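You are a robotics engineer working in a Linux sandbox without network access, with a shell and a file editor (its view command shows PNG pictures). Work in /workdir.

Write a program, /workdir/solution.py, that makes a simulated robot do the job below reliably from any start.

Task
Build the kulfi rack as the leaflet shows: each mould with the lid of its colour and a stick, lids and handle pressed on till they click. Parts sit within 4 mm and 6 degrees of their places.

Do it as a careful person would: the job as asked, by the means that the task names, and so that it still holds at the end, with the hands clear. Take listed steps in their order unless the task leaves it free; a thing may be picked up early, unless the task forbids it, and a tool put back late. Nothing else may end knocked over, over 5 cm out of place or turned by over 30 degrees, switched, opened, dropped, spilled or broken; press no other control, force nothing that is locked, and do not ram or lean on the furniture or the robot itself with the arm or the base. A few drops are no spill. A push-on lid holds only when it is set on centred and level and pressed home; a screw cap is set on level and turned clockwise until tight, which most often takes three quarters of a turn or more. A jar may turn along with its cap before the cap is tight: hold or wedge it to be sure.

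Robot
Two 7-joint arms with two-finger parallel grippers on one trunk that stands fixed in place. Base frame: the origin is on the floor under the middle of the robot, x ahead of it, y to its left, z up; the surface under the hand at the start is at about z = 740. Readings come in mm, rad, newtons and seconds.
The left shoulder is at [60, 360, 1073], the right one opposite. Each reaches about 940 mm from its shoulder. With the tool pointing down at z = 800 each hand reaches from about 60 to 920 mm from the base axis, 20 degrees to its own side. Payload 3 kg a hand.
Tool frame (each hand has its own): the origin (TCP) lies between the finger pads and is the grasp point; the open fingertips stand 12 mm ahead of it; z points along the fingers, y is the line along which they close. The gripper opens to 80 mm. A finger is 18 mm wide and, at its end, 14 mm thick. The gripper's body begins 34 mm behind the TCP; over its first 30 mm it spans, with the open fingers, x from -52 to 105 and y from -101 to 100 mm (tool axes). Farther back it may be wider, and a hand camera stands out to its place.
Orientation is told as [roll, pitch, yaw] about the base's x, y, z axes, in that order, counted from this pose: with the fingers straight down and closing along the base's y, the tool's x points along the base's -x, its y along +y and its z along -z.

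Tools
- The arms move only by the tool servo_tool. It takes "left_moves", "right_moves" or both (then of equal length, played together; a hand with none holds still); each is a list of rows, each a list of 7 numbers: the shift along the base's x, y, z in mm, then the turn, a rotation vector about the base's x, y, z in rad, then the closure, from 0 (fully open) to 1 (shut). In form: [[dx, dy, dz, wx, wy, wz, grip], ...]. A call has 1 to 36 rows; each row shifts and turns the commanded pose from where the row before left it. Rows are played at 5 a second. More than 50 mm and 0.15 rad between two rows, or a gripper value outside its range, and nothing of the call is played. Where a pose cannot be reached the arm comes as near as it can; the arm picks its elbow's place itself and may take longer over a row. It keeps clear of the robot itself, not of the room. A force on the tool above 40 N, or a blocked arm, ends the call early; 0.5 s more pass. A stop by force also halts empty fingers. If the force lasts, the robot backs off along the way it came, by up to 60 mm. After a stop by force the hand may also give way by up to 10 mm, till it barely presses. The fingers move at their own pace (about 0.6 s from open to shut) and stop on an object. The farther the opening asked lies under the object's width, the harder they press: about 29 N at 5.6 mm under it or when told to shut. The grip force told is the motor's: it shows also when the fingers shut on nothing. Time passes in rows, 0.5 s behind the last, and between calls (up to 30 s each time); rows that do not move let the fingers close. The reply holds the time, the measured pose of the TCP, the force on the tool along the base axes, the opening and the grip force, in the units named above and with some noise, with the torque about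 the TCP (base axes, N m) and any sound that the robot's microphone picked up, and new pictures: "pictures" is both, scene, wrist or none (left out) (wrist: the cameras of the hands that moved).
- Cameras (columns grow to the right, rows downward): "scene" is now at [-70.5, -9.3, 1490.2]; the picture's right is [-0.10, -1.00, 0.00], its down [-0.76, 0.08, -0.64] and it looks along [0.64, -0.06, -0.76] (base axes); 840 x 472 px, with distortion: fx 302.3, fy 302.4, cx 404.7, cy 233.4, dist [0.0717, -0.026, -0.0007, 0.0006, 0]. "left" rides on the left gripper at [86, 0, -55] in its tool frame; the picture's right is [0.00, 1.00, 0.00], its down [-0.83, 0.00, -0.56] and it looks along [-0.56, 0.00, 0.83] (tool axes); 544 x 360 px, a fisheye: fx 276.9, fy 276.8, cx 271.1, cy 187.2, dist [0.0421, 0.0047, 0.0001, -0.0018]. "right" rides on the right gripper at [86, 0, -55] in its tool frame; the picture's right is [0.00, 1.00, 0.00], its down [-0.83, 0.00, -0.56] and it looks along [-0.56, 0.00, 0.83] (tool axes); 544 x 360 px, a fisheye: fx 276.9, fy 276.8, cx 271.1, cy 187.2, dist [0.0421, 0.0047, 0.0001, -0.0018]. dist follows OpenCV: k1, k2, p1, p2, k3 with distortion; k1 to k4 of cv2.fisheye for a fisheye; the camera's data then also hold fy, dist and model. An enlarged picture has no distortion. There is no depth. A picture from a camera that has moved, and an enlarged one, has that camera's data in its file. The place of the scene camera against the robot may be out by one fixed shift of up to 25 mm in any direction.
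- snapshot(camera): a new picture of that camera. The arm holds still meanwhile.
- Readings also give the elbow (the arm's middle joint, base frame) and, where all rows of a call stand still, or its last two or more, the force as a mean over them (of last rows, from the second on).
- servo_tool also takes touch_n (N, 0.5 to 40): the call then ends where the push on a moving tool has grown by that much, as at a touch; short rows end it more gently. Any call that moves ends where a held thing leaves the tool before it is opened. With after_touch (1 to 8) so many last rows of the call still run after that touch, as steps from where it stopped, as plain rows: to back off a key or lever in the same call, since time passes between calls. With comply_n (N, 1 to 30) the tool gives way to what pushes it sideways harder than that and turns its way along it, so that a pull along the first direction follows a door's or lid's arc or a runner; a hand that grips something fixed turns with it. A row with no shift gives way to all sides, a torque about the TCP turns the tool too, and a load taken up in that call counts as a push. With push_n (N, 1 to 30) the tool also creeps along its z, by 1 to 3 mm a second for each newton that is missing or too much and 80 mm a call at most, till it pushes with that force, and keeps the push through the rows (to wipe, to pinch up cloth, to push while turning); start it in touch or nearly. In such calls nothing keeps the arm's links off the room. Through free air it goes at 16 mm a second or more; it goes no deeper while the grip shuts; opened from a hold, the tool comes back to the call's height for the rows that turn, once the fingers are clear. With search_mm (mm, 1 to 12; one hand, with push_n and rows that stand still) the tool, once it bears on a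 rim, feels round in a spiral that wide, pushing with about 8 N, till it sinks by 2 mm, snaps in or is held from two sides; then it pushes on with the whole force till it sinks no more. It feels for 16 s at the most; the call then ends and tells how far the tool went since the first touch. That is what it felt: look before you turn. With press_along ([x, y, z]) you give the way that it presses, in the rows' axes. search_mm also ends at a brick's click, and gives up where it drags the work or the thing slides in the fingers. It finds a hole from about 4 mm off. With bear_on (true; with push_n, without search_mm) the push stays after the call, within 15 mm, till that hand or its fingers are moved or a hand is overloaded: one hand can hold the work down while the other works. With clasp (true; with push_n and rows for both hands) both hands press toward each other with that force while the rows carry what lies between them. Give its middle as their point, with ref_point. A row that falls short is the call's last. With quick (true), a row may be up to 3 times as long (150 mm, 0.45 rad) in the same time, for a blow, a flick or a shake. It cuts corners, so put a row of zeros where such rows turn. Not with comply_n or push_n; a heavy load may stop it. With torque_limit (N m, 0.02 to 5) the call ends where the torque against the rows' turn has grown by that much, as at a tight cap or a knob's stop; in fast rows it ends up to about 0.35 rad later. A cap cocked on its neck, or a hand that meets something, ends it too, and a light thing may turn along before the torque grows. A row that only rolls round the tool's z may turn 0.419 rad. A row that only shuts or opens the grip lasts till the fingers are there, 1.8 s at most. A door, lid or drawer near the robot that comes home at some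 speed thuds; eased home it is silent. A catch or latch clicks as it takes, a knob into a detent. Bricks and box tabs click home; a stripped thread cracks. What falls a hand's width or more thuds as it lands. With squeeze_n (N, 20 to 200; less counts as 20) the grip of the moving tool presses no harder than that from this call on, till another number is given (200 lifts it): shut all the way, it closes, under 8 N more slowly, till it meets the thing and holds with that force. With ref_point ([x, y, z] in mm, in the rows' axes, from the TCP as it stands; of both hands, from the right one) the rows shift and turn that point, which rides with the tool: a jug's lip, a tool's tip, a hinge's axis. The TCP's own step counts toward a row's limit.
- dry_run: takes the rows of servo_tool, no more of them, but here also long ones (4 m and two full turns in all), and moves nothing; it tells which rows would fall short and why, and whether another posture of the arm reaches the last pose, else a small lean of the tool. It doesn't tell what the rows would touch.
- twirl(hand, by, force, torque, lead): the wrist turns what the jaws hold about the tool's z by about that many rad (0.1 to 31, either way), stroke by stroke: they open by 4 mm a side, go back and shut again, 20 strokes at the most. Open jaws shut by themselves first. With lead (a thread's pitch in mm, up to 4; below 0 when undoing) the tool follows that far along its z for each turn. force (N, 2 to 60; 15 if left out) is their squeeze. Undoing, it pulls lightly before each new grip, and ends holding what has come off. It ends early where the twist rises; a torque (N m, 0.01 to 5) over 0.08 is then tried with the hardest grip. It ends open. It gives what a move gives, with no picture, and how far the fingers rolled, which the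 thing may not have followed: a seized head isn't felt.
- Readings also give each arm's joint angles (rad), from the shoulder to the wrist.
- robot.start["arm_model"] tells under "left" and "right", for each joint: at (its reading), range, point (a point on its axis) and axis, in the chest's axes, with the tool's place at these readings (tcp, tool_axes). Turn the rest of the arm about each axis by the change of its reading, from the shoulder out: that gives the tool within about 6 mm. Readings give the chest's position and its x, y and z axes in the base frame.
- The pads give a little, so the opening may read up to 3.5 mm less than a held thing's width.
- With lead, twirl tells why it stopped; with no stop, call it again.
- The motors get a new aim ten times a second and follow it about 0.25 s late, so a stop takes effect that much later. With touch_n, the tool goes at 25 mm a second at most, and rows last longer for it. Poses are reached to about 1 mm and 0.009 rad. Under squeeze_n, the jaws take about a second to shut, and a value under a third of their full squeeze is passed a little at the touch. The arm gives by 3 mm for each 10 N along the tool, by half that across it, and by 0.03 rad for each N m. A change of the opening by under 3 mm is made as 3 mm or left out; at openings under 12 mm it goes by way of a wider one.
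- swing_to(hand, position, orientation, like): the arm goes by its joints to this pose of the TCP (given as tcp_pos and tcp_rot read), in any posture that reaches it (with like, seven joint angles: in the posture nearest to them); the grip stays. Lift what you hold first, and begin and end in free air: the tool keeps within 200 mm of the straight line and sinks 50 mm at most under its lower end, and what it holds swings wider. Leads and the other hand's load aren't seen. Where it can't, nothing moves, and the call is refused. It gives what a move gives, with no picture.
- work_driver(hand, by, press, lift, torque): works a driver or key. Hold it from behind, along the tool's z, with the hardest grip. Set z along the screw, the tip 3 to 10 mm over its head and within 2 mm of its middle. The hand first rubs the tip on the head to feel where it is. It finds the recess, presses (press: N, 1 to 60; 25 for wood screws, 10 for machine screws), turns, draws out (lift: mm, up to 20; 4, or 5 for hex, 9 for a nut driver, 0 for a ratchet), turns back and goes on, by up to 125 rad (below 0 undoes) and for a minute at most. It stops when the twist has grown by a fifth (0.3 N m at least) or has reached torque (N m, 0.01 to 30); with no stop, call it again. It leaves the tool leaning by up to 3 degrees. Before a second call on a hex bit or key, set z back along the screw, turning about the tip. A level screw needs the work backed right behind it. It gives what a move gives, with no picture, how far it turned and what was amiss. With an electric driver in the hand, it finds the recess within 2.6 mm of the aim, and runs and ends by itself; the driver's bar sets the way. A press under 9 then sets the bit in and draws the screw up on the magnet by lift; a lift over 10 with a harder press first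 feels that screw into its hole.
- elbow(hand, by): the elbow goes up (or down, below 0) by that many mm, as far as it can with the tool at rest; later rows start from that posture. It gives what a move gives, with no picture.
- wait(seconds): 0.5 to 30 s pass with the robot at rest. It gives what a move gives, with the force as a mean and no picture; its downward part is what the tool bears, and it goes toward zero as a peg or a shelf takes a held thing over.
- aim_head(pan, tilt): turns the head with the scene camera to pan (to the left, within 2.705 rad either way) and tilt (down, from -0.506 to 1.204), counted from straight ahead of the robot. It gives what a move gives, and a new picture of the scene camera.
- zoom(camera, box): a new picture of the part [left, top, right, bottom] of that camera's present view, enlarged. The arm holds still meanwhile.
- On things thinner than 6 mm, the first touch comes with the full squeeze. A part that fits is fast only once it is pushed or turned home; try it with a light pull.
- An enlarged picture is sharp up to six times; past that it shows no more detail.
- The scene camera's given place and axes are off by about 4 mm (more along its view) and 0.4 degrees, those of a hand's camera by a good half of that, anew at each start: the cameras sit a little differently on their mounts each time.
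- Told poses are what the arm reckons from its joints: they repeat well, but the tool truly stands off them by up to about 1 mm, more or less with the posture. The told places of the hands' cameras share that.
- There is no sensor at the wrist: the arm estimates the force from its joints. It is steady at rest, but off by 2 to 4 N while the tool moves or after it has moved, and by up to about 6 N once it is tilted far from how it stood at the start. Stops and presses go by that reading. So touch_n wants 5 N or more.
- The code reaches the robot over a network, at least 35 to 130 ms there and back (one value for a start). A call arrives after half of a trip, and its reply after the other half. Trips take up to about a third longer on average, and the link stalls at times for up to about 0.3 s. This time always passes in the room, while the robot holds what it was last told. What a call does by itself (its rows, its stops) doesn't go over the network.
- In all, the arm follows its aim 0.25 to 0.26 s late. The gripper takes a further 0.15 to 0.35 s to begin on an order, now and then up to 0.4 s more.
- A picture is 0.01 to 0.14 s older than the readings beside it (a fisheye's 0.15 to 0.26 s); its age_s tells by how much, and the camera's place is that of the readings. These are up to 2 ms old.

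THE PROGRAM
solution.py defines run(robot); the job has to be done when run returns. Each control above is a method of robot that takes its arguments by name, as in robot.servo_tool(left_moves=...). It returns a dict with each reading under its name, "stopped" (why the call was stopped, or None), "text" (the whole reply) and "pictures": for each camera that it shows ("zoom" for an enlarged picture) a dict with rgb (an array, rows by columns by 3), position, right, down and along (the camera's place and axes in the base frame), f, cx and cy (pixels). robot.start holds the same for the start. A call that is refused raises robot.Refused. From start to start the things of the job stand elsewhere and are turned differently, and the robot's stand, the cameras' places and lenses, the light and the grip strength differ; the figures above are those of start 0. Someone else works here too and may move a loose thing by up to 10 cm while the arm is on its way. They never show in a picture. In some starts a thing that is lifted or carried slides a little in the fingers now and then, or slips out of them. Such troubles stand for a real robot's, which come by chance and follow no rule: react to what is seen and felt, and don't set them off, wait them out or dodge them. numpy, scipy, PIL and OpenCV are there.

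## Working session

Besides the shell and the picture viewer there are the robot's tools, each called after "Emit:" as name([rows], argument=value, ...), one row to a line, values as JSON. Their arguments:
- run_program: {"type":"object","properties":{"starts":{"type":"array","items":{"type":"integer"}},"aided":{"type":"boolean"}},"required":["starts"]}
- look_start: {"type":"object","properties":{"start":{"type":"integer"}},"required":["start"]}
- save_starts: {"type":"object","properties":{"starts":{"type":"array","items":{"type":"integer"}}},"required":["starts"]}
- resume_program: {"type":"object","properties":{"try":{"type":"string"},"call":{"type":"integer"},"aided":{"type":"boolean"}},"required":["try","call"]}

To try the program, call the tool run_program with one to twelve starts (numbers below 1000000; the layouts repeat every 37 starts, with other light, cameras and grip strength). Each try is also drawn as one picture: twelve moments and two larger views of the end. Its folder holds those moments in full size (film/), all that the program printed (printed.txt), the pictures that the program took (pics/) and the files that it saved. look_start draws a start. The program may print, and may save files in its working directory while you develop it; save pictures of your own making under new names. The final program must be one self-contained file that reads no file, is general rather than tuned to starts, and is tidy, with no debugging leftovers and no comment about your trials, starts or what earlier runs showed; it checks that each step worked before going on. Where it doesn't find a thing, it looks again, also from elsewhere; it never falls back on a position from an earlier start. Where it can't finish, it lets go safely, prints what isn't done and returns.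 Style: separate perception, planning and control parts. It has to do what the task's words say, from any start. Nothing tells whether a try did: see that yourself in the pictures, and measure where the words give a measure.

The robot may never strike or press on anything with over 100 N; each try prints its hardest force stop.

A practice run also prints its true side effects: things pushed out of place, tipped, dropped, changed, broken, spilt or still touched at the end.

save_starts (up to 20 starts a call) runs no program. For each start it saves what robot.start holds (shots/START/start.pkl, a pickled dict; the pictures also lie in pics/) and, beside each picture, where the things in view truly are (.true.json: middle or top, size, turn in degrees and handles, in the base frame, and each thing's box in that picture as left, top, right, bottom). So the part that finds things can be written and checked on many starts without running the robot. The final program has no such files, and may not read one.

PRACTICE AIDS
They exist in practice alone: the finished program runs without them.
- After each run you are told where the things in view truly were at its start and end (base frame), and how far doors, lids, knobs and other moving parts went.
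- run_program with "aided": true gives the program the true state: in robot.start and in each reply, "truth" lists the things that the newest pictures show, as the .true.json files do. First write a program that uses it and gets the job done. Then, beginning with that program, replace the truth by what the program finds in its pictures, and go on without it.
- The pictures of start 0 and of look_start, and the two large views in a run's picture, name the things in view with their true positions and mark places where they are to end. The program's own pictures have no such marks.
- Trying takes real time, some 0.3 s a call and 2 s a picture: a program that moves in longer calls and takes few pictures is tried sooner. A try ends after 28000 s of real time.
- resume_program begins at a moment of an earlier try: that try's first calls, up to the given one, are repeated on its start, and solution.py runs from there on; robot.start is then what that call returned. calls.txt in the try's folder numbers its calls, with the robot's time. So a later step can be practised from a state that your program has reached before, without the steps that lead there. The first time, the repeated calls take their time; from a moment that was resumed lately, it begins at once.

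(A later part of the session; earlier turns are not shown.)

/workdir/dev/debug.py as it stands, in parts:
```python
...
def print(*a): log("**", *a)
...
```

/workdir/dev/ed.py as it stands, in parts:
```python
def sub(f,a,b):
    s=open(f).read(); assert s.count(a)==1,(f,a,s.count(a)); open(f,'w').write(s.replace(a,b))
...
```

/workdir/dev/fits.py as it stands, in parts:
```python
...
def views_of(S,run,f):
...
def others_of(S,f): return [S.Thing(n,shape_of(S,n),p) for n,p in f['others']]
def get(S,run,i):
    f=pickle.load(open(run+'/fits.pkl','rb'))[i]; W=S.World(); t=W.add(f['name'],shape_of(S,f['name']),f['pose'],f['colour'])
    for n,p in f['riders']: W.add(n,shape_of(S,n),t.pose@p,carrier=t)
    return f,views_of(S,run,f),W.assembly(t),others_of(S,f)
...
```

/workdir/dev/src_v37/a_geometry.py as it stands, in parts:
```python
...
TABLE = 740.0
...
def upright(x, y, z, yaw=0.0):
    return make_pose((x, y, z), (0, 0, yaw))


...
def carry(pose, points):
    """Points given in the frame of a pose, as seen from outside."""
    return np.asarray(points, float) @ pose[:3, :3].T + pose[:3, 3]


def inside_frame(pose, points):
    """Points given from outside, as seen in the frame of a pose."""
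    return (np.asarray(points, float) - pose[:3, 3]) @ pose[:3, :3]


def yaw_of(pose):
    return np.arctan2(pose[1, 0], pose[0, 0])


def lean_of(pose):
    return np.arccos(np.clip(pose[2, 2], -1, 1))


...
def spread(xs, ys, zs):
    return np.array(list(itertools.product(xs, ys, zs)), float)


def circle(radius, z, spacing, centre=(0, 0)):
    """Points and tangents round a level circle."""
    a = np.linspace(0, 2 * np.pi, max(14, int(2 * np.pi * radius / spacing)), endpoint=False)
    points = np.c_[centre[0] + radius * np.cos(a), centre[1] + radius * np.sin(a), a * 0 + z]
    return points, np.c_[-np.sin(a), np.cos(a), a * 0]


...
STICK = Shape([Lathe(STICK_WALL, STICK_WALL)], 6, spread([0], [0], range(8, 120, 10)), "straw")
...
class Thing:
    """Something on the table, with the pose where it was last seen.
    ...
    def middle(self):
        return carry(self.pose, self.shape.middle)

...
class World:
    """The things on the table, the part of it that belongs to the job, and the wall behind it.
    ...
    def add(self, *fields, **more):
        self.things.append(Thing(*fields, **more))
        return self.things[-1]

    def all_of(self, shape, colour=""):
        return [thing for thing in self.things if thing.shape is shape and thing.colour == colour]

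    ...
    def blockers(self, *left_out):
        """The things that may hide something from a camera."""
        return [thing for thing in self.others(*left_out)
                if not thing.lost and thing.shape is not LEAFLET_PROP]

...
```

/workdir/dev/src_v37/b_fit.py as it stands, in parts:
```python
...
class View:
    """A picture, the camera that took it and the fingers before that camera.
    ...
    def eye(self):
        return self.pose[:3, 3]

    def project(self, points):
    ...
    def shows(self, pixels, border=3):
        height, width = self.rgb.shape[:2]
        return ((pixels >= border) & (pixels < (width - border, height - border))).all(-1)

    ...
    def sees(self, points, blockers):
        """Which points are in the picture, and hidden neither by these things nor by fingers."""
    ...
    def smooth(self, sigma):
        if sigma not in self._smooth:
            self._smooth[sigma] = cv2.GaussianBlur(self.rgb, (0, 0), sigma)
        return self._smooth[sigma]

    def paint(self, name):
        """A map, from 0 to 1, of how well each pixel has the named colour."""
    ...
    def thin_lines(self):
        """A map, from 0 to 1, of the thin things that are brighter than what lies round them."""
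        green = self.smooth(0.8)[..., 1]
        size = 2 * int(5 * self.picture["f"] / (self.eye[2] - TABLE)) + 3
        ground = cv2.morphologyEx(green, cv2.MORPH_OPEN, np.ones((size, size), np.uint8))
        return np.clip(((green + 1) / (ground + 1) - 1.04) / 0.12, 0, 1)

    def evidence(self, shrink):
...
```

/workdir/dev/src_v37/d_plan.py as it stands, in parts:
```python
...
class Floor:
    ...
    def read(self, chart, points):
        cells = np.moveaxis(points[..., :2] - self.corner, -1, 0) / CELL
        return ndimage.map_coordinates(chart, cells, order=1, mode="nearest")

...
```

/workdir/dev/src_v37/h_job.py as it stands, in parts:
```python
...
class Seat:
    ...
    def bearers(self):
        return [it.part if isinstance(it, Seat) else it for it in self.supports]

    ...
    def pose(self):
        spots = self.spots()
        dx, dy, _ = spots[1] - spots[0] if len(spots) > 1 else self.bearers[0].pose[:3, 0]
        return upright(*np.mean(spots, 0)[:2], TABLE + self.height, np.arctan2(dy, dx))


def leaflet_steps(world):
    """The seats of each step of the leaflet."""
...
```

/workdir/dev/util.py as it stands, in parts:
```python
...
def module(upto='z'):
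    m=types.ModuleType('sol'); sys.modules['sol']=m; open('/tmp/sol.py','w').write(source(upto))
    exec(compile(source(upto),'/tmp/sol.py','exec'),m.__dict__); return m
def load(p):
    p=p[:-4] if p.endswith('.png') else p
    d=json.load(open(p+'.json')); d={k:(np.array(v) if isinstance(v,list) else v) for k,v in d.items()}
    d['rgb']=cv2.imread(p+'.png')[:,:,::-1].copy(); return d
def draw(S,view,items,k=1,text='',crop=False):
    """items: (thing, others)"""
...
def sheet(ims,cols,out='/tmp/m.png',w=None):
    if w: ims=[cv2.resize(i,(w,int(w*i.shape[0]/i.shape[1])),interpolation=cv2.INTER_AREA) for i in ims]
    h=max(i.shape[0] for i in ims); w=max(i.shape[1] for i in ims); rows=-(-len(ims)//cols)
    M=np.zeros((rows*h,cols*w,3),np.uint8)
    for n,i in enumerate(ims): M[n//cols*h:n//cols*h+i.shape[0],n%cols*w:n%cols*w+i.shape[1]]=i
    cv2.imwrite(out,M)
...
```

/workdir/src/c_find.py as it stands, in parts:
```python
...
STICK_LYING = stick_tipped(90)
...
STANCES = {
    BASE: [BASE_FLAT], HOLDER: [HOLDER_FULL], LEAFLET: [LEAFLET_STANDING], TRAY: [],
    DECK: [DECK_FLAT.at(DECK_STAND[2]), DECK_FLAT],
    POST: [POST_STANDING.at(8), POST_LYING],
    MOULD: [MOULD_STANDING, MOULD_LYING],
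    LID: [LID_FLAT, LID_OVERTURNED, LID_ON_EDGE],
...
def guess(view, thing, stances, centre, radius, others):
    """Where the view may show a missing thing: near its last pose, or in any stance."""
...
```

```bash
cd /workdir; cp runs/039_start141/world.json dev/world141.json; cat > dev/w141.py <<'E'
from util import *
S=module()
W=json.load(open('/workdir/dev/world141.json'))
SH={'tray':S.TRAY,'deck':S.DECK,'handle':S.HANDLE,'base':S.BASE,'leaflet':S.LEAFLET,'prop':S.LEAFLET_PROP,'holder':S.HOLDER,'post':S.POST,'stick':S.STICK,'mould':S.MOULD,'lid':S.LID}
def world141(nsticks=2):
    w=S.World()
    for n,c,p,car in W['things']: w.add(n,SH[n.split()[-1]],np.array(p),c)
    w.wall=np.array(W['wall']); w.borders=np.array(W['borders'])
    steps=S.leaflet_steps(w); used=[]
    for seat in sum(steps[:4],[])+steps[4][:nsticks]:
        t=next(t for t in seat.choices if t not in used); used.append(t)
        t.pose=seat.pose(); seat.part=t; t.carrier=seat.bearers[0].carrier or seat.bearers[0]
    return w,steps
def view(n,side='right',run='037_start141'):
    f=glob.glob(f'/workdir/runs/{run}/pics/{n:03d}_*.png')[0]
    p=load(f); return S.View(p,np.array(W['corr'][side]))
E
cat > dev/t53.py <<'E'
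from w141 import *
w,steps=world141(1)
sticks=w.all_of(S.STICK)
for s in sticks[1:]: s.lost_at=s.middle
st=sticks[1]; others=w.blockers(st)
ims=[]
for n in (1341,1367,1428):
    v=view(n)
    fits=S.guess(v,st,S.STANCES[S.STICK],np.array([680,-300,760.]),230,others)
    print(n,[(round(f.quality,2),S.replace(st,pose=f.pose).middle,round(S.lean_of(f.pose)/S.DEG)) for f in fits[:4]])
    for f in fits[:3]: ims.append(draw(S,v,[(S.replace(st,pose=f.pose),others)],4,'%d q%.2f'%(n,f.quality),crop=330))
sheet(ims,3)
E
cd dev; python3 t53.py
```

```text
1341 [(np.float64(0.75), array([ 688.38, -304.51,  742.49]), 90), (np.float64(0.61), array([ 693.82, -314.29,  772.93]), 60), (np.float64(0.59), array([ 676.25, -328.07,  772.94]), 60), (np.float64(0.5), array([ 768.3 , -181.75,  792.64]), 35)]
1367 [(np.float64(0.81), array([ 707.93, -293.92,  742.49]), 90), (np.float64(0.72), array([687.77, -97.75, 742.43]), 90), (np.float64(0.46), array([ 672.5 , -307.54,  772.94]), 60), (np.float64(0.43), array([ 657.93, -320.58,  772.95]), 60)]
1428 [(np.float64(0.8), array([ 707.32, -291.98,  742.49]), 90), (np.float64(0.61), array([ 665.96, -325.  ,  772.95]), 60), (np.float64(0.57), array([ 661.19, -300.55,  772.95]), 60), (np.float64(0.57), array([ 679.39, -313.66,  772.94]), 60)]
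```

View /tmp/m.png

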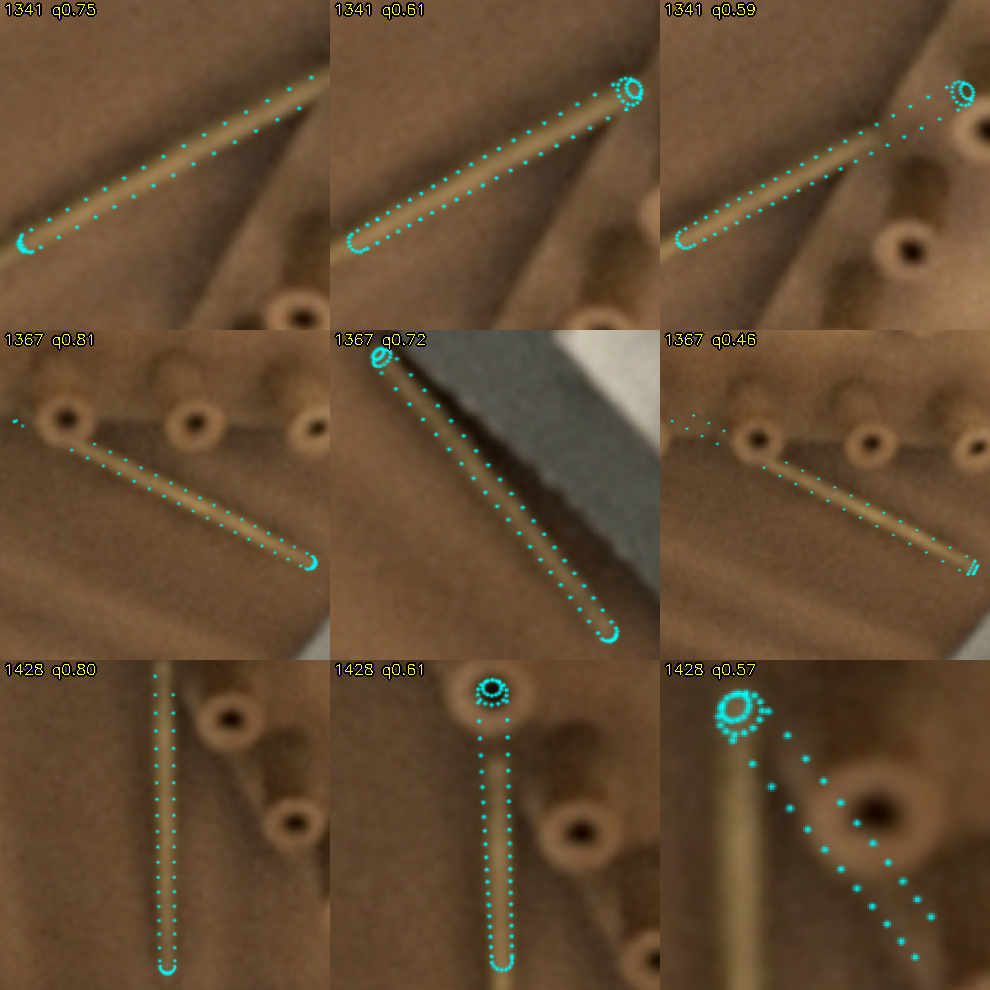

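```bash
cd /workdir/dev; cat > t54.py <<'E'
from w141 import *
import os
ims=[]
P=np.array([810,-102,742.5]); d=np.array([np.cos(43*S.DEG),np.sin(43*S.DEG),0])
fs=sorted(glob.glob('/workdir/runs/037_start141/pics/*_*t.png'),key=lambda f:int(os.path.basename(f).split('_')[0]))
for f in fs:
    n=int(os.path.basename(f).split('_')[0]); side=f.split('_')[-1][:-4]
    if n<540: continue
    v=view(n,side); uv=v.project(P[None])[0]
    if not v.shows(uv,50) or np.linalg.norm(v.eye-P)>480: continue
    g=v.smooth(0.8); size=2*int(5*v.picture['f']/(v.eye[2]-740))+3
    y=g[...,1]-g[...,2]
    top=y-cv2.morphologyEx(y,cv2.MORPH_OPEN,np.ones((size,size),np.uint8))
    def crop(a): return cv2.resize(cv2.getRectSubPix(a.astype(np.float32),(150,150),tuple(map(float,uv))),(246,246),interpolation=cv2.INTER_CUBIC).clip(0,255).astype(np.uint8)
    a=crop(v.rgb[...,::-1].copy()); cv2.putText(a,str(n),(3,14),0,0.5,(0,255,255),1)
    ims+=[a,cv2.cvtColor(crop(v.paint('straw')*255),cv2.COLOR_GRAY2BGR),cv2.cvtColor(crop(top*12),cv2.COLOR_GRAY2BGR)]
print(len(ims)//3)
sheet(ims[:30],6)
E
python3 t54.py
```

```text
27
```

View /tmp/m.png

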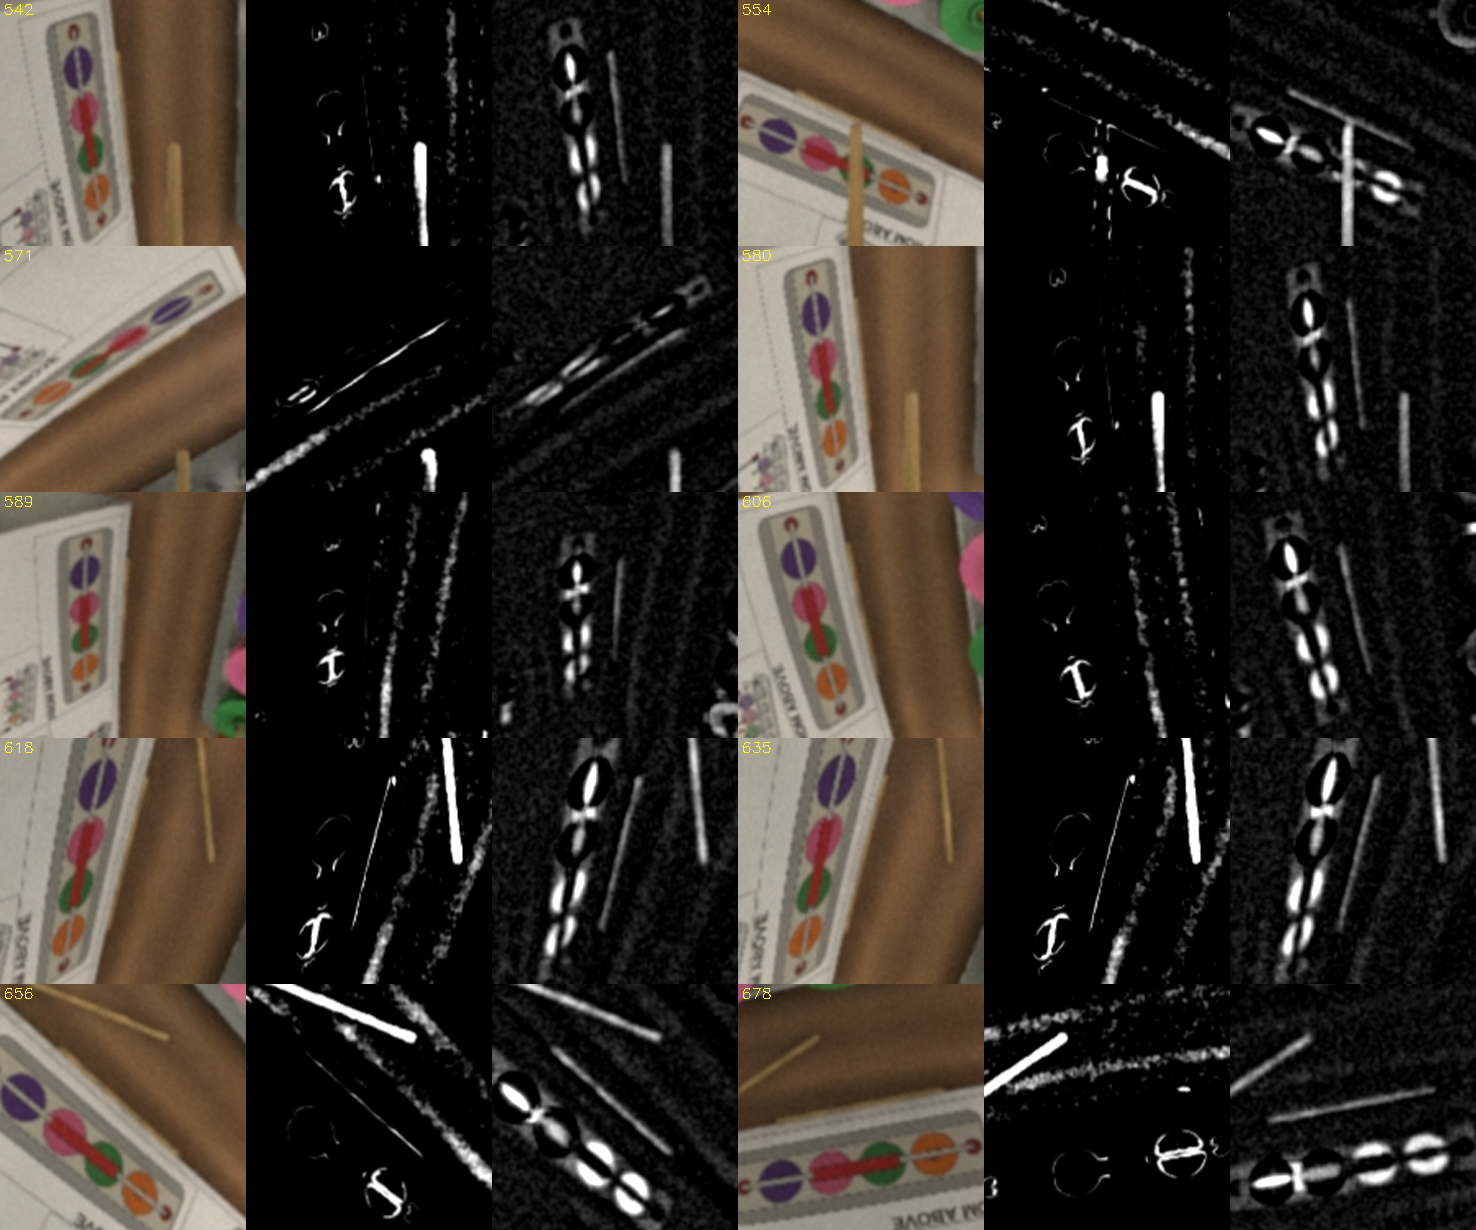

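```bash
cd /workdir/dev; cat fits.py; cat > t55.py <<'E'
from w141 import *
w,steps=world141(2)
L=w.all_of(S.LEAFLET)[0].pose; B=w.all_of(S.BASE)[0].pose
print(S.inside_frame(L,np.array([810,-102,742.])), S.inside_frame(B,np.array([686,-99,742.])), S.inside_frame(B,L[:3,3]), np.degrees(S.yaw_of(L)-S.yaw_of(B)))
E
python3 t55.py; cd ..; for d in runs/0[23]*; do [ -f $d/log.txt ] && n=$(grep -c "located stick True" $d/log.txt) && [ $n -gt 0 ] && echo -n "${d#runs/}:$n "; done
```

```text
from util import *
import pickle, os
def shape_of(S,name):
    return dict(post=S.POST,deck=S.DECK,mould=S.MOULD,lid=S.LID,stick=S.STICK,base=S.BASE,handle=S.HANDLE,holder=S.HOLDER,leaflet=S.LEAFLET,prop=S.LEAFLET_PROP,tray=S.TRAY)[name.split()[-1]]
_idx={}
def views_of(S,run,f):
    if run not in _idx:
        _idx[run]=[(p,json.load(open(p))) for p in sorted(glob.glob(run+'/pics/*.json')) if 'true' not in p]
    out=[]
    for n,(pos,ff,cam) in enumerate(zip(f['positions'],f['fs'],f['cams'])):
        c=[(np.abs(np.array(d['position'])-pos).sum()+abs(d['f']-ff)+(abs(d['cx']-f['cxs'][n][0])+abs(d['cy']-f['cxs'][n][1])),p) for p,d in _idx[run]]
        c.sort(key=lambda a:a[0]); best=[p for e,p in c if e<c[0][0]+1e-6]
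        v=S.View(load(best[min(n,len(best)-1)][:-5]),fingers=[S.Fingers(*x) for x in f['fingers'][n]]); v.pose=cam; out.append(v)
    return out
def others_of(S,f): return [S.Thing(n,shape_of(S,n),p) for n,p in f['others']]
def get(S,run,i):
    f=pickle.load(open(run+'/fits.pkl','rb'))[i]; W=S.World(); t=W.add(f['name'],shape_of(S,f['name']),f['pose'],f['colour'])
    for n,p in f['riders']: W.add(n,shape_of(S,n),t.pose@p,carrier=t)
    return f,views_of(S,run,f),W.assembly(t),others_of(S,f)
if __name__=='__main__':
    S=module(); ims=[]
    for a in sys.argv[1:]:
        if 'start' in a: run='/workdir/runs/'+a; continue
        f,vs,t,o=get(S,run,int(a))
        for v in vs: ims.append(draw(S,v,[(t,o)],2,'%s %s %s q%.2f'%(run.split('start')[1],a,t.name,f['q']),crop=490))
    sheet(ims,3)
[94.36 -4.35  2.96] [69.61 53.84  1.98] [-112.35  145.05   -0.39] 0.6028736020194101
023_start6:2 024_start10:1 024_start17:1 024_start5:1 025_start19:2 025_start20:5 025_start21:2 025_start22:2 025_start25:1 026_start32:1 028_start13:1 029_start35:1 030_start12:1 030_start2:1 030_start5:7 032_start104:1 032_start109:12 032_start111:9 033_start111:1 033_start114:1 033_start115:1 033_start117:1 033_start118:1 033_start122:1 035_start3:3 
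```

```bash
cd /workdir/dev; cat > t56.py <<'E'
from w141 import *
import os
w,steps=world141(2); leaf=w.all_of(S.LEAFLET)[0]
ims=[]
P=np.array([810,-102,742.5]); yaw=S.yaw_of(leaf.pose)
st=S.Thing('stick',S.STICK,S.upright(*P[:2],0,yaw)@S.STICK_LYING.rest)
fs=sorted(glob.glob('/workdir/runs/037_start141/pics/*_zoom.png'),key=lambda f:int(os.path.basename(f).split('_')[0]))
for f in fs:
    n=int(os.path.basename(f).split('_')[0])
    if n<540: continue
    v=view(n); uv=v.project(st.points)
    if v.shows(uv,5).mean()<0.6 or np.linalg.norm(v.eye-P)>480: continue
    a=v.rgb[...,::-1].astype(np.uint8).copy()
    for u in v.project(S.carry(st.pose,[(0,0,-3),(0,0,128)])): cv2.circle(a,tuple(map(int,u)),2,(255,255,0),-1)
    for u in v.project(S.carry(leaf.pose,S.spread(range(-210,211,30),[0],[4]))): cv2.circle(a,tuple(map(int,u)),1,(0,0,255),-1)
    cv2.putText(a,'%d %s'%(n,S.inside_frame(leaf.pose,v.eye).round()),(3,14),0,0.5,(0,255,255),1); ims.append(a)
print(len(ims))
sheet(ims[::max(1,len(ims)//6)][:6],3,w=500)
E
python3 t56.py
```

```text
41
```

View /tmp/m.png

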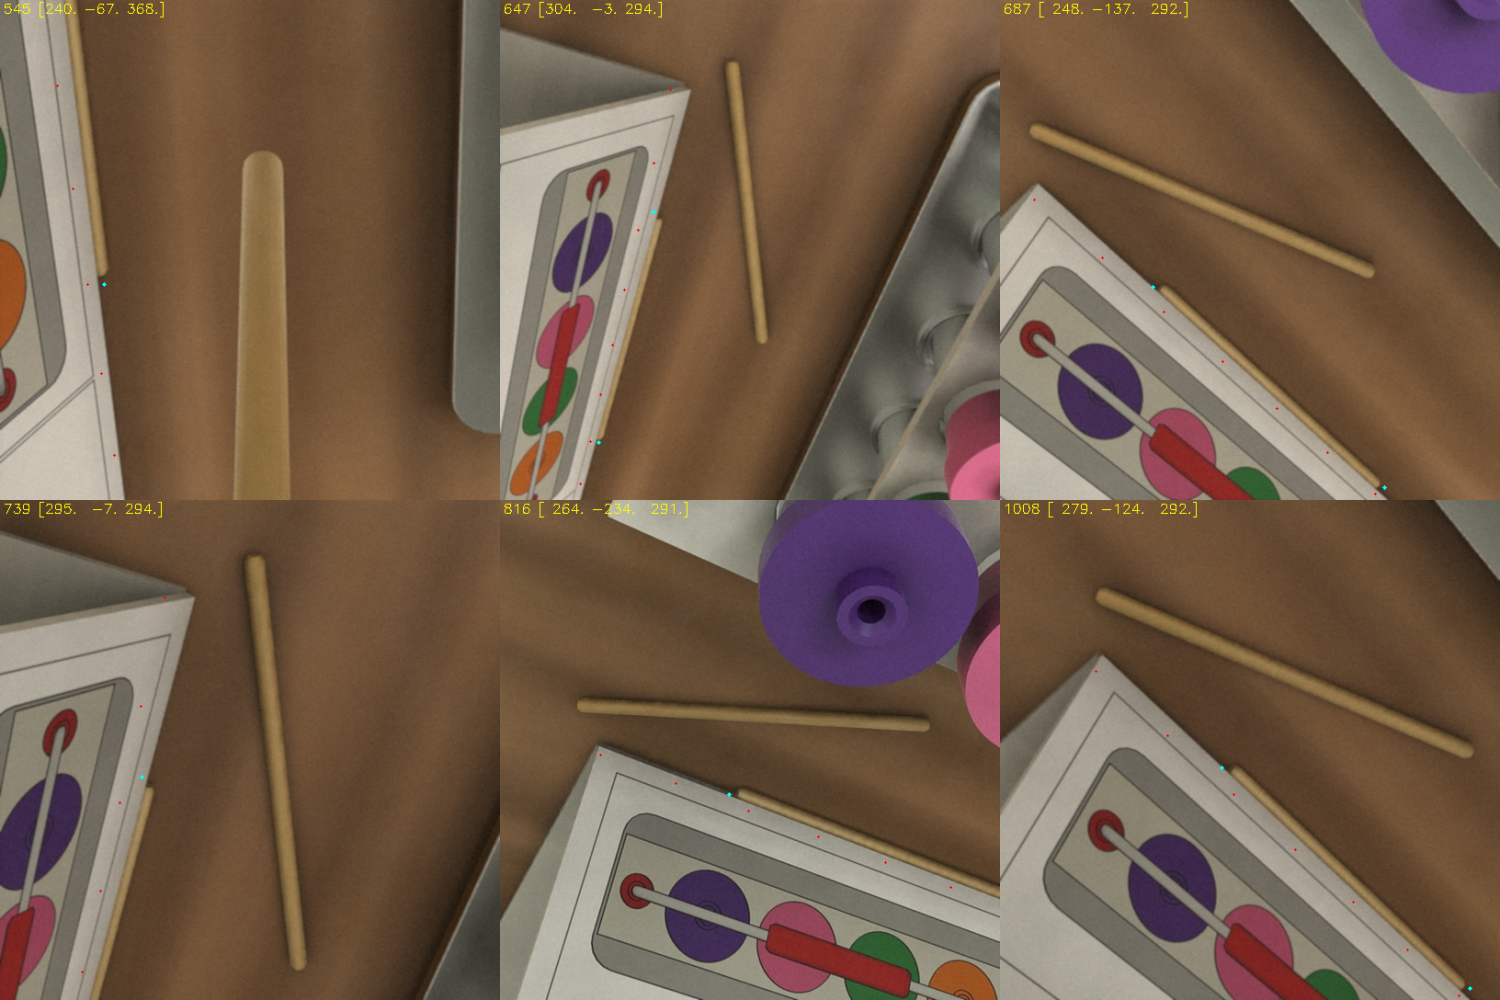

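```bash
cd /workdir/dev; cat > t57.py <<'E'
from fits import *
import re
S=module()
rows=[]; keep=[]
for run in sorted(glob.glob('/workdir/runs/0[23]*')):
    if not os.path.exists(run+'/fits.pkl') or not os.path.exists(run+'/log.txt'): continue
    txt=open(run+'/log.txt').read()
    if 'located stick True' not in txt: continue
    F=pickle.load(open(run+'/fits.pkl','rb')); seen=set()
    for m in re.finditer(r' fit(\d+) (\w+) stick q([\d.]+)',txt):
        f=F[int(m[1])]
        if m[2] not in ('find','inspect') or float(m[3])<0.5 or f.get('truth') is None or 'cxs' not in f: continue
        mid=S.carry(f['pose'],(0,0,62.5)); t=f['truth']
        if np.linalg.norm(mid-t['centre'])>6 or tuple(f['calls']) in seen: continue
        seen.add(tuple(f['calls']))
        try: v=views_of(S,run,f)[0]
        except Exception as e: continue
        g=v.smooth(0.8); size=2*int(5*v.picture['f']/(v.eye[2]-740))+3; k=np.ones((size,size),np.uint8)
        y=g[...,1]-g[...,2]; top=y-cv2.morphologyEx(y,cv2.MORPH_OPEN,k)
        rel=top/(g[...,1]+10)
        P=S.carry(f['pose'],S.STICK.marks); P=P[v.sees(P,others_of(S,f))]
        if len(P)<4: continue
        c,r=np.rint(v.project(P)).astype(int).T
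        hsv=cv2.cvtColor(g/255,cv2.COLOR_RGB2HSV); table=(abs(hsv[...,0]-28)<12)&(hsv[...,1]>.35)
        table=cv2.erode(table.astype(np.uint8),np.ones((9,9)))>0
        rows.append((run.split('/')[-1],m[2],np.median(top[r,c]),np.median(rel[r,c]),np.median(v.thin_lines()[r,c]),np.percentile(top[table],[50,90]),np.percentile(rel[table],[50,90]),v.thin_lines()[table].mean()))
        keep.append((run,int(m[1]),m[2]))
from collections import defaultdict
D=defaultdict(list)
for r in rows: D[r[0],r[1]].append(np.r_[r[2],r[3],r[4],r[5],r[6],r[7]])
print('top rel old | bg top50 top90 rel50 rel90 oldmean')
for k,a in D.items(): a=np.array(a); print(k,len(a),'min',a[:,:3].min(0),'med',np.median(a,0).round(3))
pickle.dump(keep,open('/tmp/keep.pkl','wb'))
E
time python3 t57.py
```

```text
top rel old | bg top50 top90 rel50 rel90 oldmean
('023_start6', 'inspect') 1 min [13.52  0.12  0.57] med [13.52  0.12  0.57  1.25  4.21  0.01  0.04  0.12]
('024_start10', 'inspect') 1 min [22.28  0.15  1.  ] med [22.28  0.15  1.    1.19  9.47  0.01  0.08  0.17]
('024_start17', 'find') 1 min [3.13 0.03 0.  ] med [3.13 0.03 0.   0.68 2.86 0.01 0.03 0.1 ]
('024_start17', 'inspect') 1 min [30.63  0.21  1.  ] med [30.63  0.21  1.    1.34  3.1   0.01  0.03  0.08]
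('024_start5', 'find') 1 min [10.85  0.1   1.  ] med [10.85  0.1   1.    0.34  2.95  0.    0.03  0.12]
('025_start19', 'inspect') 1 min [9.93 0.08 1.  ] med [9.93 0.08 1.   1.99 8.88 0.02 0.08 0.28]
('025_start21', 'find') 1 min [20.23  0.14  1.  ] med [20.23  0.14  1.    1.03  3.27  0.01  0.03  0.11]
('025_start21', 'inspect') 1 min [31.89  0.21  1.  ] med [31.89  0.21  1.    2.05  3.99  0.02  0.04  0.12]
('025_start22', 'find') 1 min [11.86  0.1   1.  ] med [11.87  0.1   1.    0.59  2.73  0.01  0.02  0.09]
('025_start22', 'inspect') 2 min [19.7   0.15  1.  ] med [20.79  0.15  1.    1.29  3.89  0.01  0.04  0.09]
('025_start25', 'find') 1 min [14.24  0.12  1.  ] med [14.24  0.12  1.    0.92  3.59  0.01  0.03  0.14]
('025_start25', 'inspect') 1 min [24.96  0.2   1.  ] med [24.96  0.2   1.    1.63  3.59  0.02  0.04  0.18]
('026_start32', 'inspect') 1 min [18.77  0.15  1.  ] med [18.77  0.15  1.    1.04  5.76  0.01  0.05  0.17]
('028_start13', 'inspect') 1 min [19.93  0.16  1.  ] med [19.93  0.17  1.    1.22  7.96  0.01  0.08  0.2 ]
('029_start35', 'inspect') 1 min [15.12  0.16  1.  ] med [15.12  0.16  1.    1.08  7.34  0.01  0.08  0.17]
('030_start5', 'inspect') 6 min [23.43  0.17  1.  ] med [26.87  0.19  1.    0.89  2.38  0.01  0.03  0.09]
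('030_start5', 'find') 2 min [10.48  0.1   1.  ] med [10.63  0.1   1.    0.35  2.88  0.    0.03  0.1 ]
('032_start104', 'inspect') 1 min [9.53 0.07 0.46] med [9.54 0.07 0.46 2.21 6.31 0.02 0.05 0.14]
('032_start109', 'find') 10 min [10.35  0.07  1.  ] med [12.29  0.09  1.    0.69  3.24  0.01  0.03  0.08]
('032_start109', 'inspect') 10 min [22.51  0.16  1.  ] med [29.46  0.18  1.    1.83  5.13  0.02  0.05  0.15]
('033_start111', 'inspect') 1 min [4.04 0.05 0.  ] med [4.04 0.05 0.   1.89 5.49 0.02 0.05 0.11]
('033_start114', 'inspect') 1 min [7.57 0.06 0.57] med [7.57 0.06 0.56 1.02 5.72 0.01 0.05 0.1 ]
('033_start115', 'inspect') 1 min [6.99 0.07 0.27] med [6.99 0.07 0.27 1.44 4.07 0.01 0.04 0.06]
('033_start117', 'inspect') 1 min [7.6  0.08 0.46] med [7.6  0.08 0.46 1.17 4.79 0.01 0.04 0.1 ]
('033_start118', 'inspect') 1 min [6.69 0.06 0.19] med [6.69 0.06 0.19 0.89 5.49 0.01 0.05 0.1 ]
('033_start122', 'inspect') 2 min [5.09 0.05 0.68] med [ 5.57  0.06  0.74  1.5  14.7   0.02  0.16  0.18]
real	0m2.779s
user	0m2.381s
sys	0m0.318s
```

```bash
cd /workdir/dev; cat ed.py; cat > /tmp/e1.py <<'E'
from ed import *
sub(B,'''        """A map, from 0 to 1, of the thin things that are brighter than what lies round them."""
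        green = self.smooth(0.8)[..., 1]
        size = 2 * int(5 * self.picture["f"] / (self.eye[2] - TABLE)) + 3
        ground = cv2.morphologyEx(green, cv2.MORPH_OPEN, np.ones((size, size), np.uint8))
        return np.clip(((green + 1) / (ground + 1) - 1.04) / 0.12, 0, 1)
''','''        """A map, from 0 to 1, of thin things that are brighter or yellower than their ground."""
        _, green, blue = cv2.split(self.smooth(0.8))
        size = 2 * int(5 * self.picture["f"] / (self.eye[2] - TABLE)) + 3
        bright, yellow = [cv2.morphologyEx(chart, cv2.MORPH_TOPHAT, np.ones((size, size), np.uint8))
                          / (green + 10) for chart in (green, green - blue)]
        return np.clip(np.maximum((bright - 0.06) / 0.12, (yellow - 0.03) / 0.04), 0, 1)
''')
E
PYTHONPATH=. python3 /tmp/e1.py; cat > t58.py <<'E'
from w141 import *
import os
w,steps=world141(2)
sticks=w.all_of(S.STICK)
for s in sticks[2:]: s.lost_at=s.middle
st=sticks[2]; others=w.blockers(st)
P=np.array([810,-102,742.5])
fs=sorted(glob.glob('/workdir/runs/037_start141/pics/*_*t.png'),key=lambda f:int(os.path.basename(f).split('_')[0]))
for f in fs:
    n=int(os.path.basename(f).split('_')[0]); side=f.split('_')[-1][:-4]
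    if n<540: continue
    v=view(n,side); uv=v.project(P[None])[0]
    if not v.shows(uv,50) or np.linalg.norm(v.eye-P)>480: continue
    fits=S.guess(v,st,S.STANCES[S.STICK],P+(-30,20,0),190,others)
    print(n,int(np.linalg.norm(v.eye-P)),*['%s q%.2f %s L%d'%('*'*int(np.linalg.norm(S.replace(st,pose=f.pose).middle-P)<15),f.quality,S.replace(st,pose=f.pose).middle.round().astype(int)[:2],round(S.lean_of(f.pose)/S.DEG)) for f in fits[:4]],sep=' | ')
E
time python3 t58.py
```

```text
def sub(f,a,b):
    s=open(f).read(); assert s.count(a)==1,(f,a,s.count(a)); open(f,'w').write(s.replace(a,b))
A,B,C,D,E,F,G,H=['/workdir/src/'+n+'.py' for n in('a_geometry','b_fit','c_find','d_plan','e_control','f_watch','g_handle','h_job')]
542 | 397 |  q0.51 [836 -17] L60 |  q0.49 [823 -28] L35 |  q0.44 [ 786 -116] L35 |  q0.43 [841 -11] L90
554 | 403 |  q0.63 [ 855 -134] L60 | * q0.46 [ 805 -100] L90 |  q0.43 [ 794 -100] L60 |  q0.39 [ 829 -105] L60
571 | 379 |  q0.61 [735 -10] L60 |  q0.39 [ 804 -118] L60 |  q0.38 [ 794 -132] L35 | * q0.36 [806 -99] L90
580 | 396 |  q0.57 [839 -15] L60 |  q0.52 [826 -26] L35 |  q0.46 [817 -34] L60 |  q0.45 [ 786 -117] L35
589 | 470 |  q0.46 [626 -15] L60 |  q0.37 [632   7] L90 |  q0.36 [649  -4] L60 |  q0.33 [639 -20] L35
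606 | 419 |  q0.63 [777 103] L60 |  q0.59 [758  87] L60 |  q0.57 [762  90] L35 | * q0.51 [ 807 -102] L90
618 | 322 |  q0.72 [ 730 -127] L90 |  q0.48 [ 719 -149] L35 |  q0.42 [ 727 -133] L60 |  q0.41 [ 725 -136] L60
635 | 319 |  q0.67 [ 730 -127] L90 |  q0.48 [ 734 -120] L60 |  q0.44 [ 721 -150] L35 |  q0.41 [ 728 -134] L60
656 | 334 |  q0.76 [ 730 -127] L90 |  q0.61 [ 717 -130] L60 | * q0.60 [ 808 -103] L90 |  q0.59 [ 724 -114] L60
678 | 332 |  q0.71 [ 730 -127] L90 | * q0.68 [ 808 -102] L90 |  q0.58 [ 731 -103] L60 |  q0.54 [789 -97] L60
727 | 318 |  q0.68 [ 731 -127] L90 |  q0.53 [ 734 -120] L60 |  q0.46 [ 721 -150] L35 |  q0.43 [ 728 -134] L60
748 | 434 |  q0.72 [628  -2] L60 | * q0.60 [ 810 -103] L90 |  q0.53 [ 726 -139] L90 |  q0.52 [ 700 -129] L60
764 | 393 |  q0.74 [ 731 -126] L90 |  q0.50 [ 774 -149] L60 |  q0.43 [ 731 -134] L60 |  q0.43 [ 718 -162] L60
779 | 353 |  q0.73 [ 731 -126] L90 |  q0.65 [ 720 -112] L60 | * q0.64 [ 808 -103] L90 |  q0.50 [ 713 -129] L60
798 | 324 |  q0.75 [ 731 -127] L90 |  q0.61 [ 731 -119] L60 |  q0.49 [ 718 -142] L35 |  q0.47 [ 725 -132] L60
810 | 383 | * q0.73 [ 811 -100] L90 |  q0.71 [ 732 -125] L90 |  q0.58 [ 710 -127] L60 |  q0.56 [ 720 -107] L60
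857 | 428 |  q0.69 [796 -72] L60 | * q0.65 [ 804 -108] L90 |  q0.53 [709  80] L35 |  q0.51 [ 785 -125] L90
978 | 377 |  q0.82 [ 732 -125] L90 |  q0.74 [ 669 -192] L60 | * q0.70 [ 810 -101] L90 |  q0.65 [803 -73] L60
996 | 318 |  q0.64 [ 731 -127] L90 |  q0.49 [ 731 -127] L60 |  q0.47 [ 721 -151] L35 |  q0.42 [ 728 -134] L60
1011 | 334 |  q0.75 [ 731 -127] L90 |  q0.59 [ 725 -115] L60 |  q0.57 [ 717 -130] L60 | * q0.55 [ 808 -102] L90
1067 | 377 |  q0.78 [ 667 -192] L60 |  q0.77 [ 732 -125] L90 | * q0.72 [ 810 -101] L90 |  q0.63 [733 -84] L60
1085 | 434 |  q0.59 [ 697 -137] L60 |  q0.54 [ 769 -100] L60 |  q0.50 [866   7] L90 |  q0.47 [611 -20] L60
1094 | 393 |  q0.75 [ 731 -127] L90 |  q0.56 [ 762 -166] L35 | * q0.46 [817 -98] L90 |  q0.44 [ 718 -163] L60
1134 | 437 |  q0.55 [683 -64] L35 |  q0.51 [703 -29] L60 |  q0.45 [685 -99] L90 |  q0.45 [668 -90] L35
1205 | 462 |  q0.67 [686 -98] L90 |  q0.65 [ 691 -103] L60 |  q0.61 [ 667 -121] L60 |  q0.47 [ 683 -108] L60
1304 | 461 |  q0.54 [ 766 -163] L35 |  q0.53 [ 777 -146] L60 |  q0.50 [686 -97] L90 |  q0.48 [ 648 -325] L2
1367 | 462 |  q0.64 [686 -99] L90 |  q0.45 [614 -12] L90 |  q0.41 [694 -85] L60 |  q0.38 [ 675 -104] L60
real	2m17.337s
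user	2m14.418s
sys	0m1.465s
```

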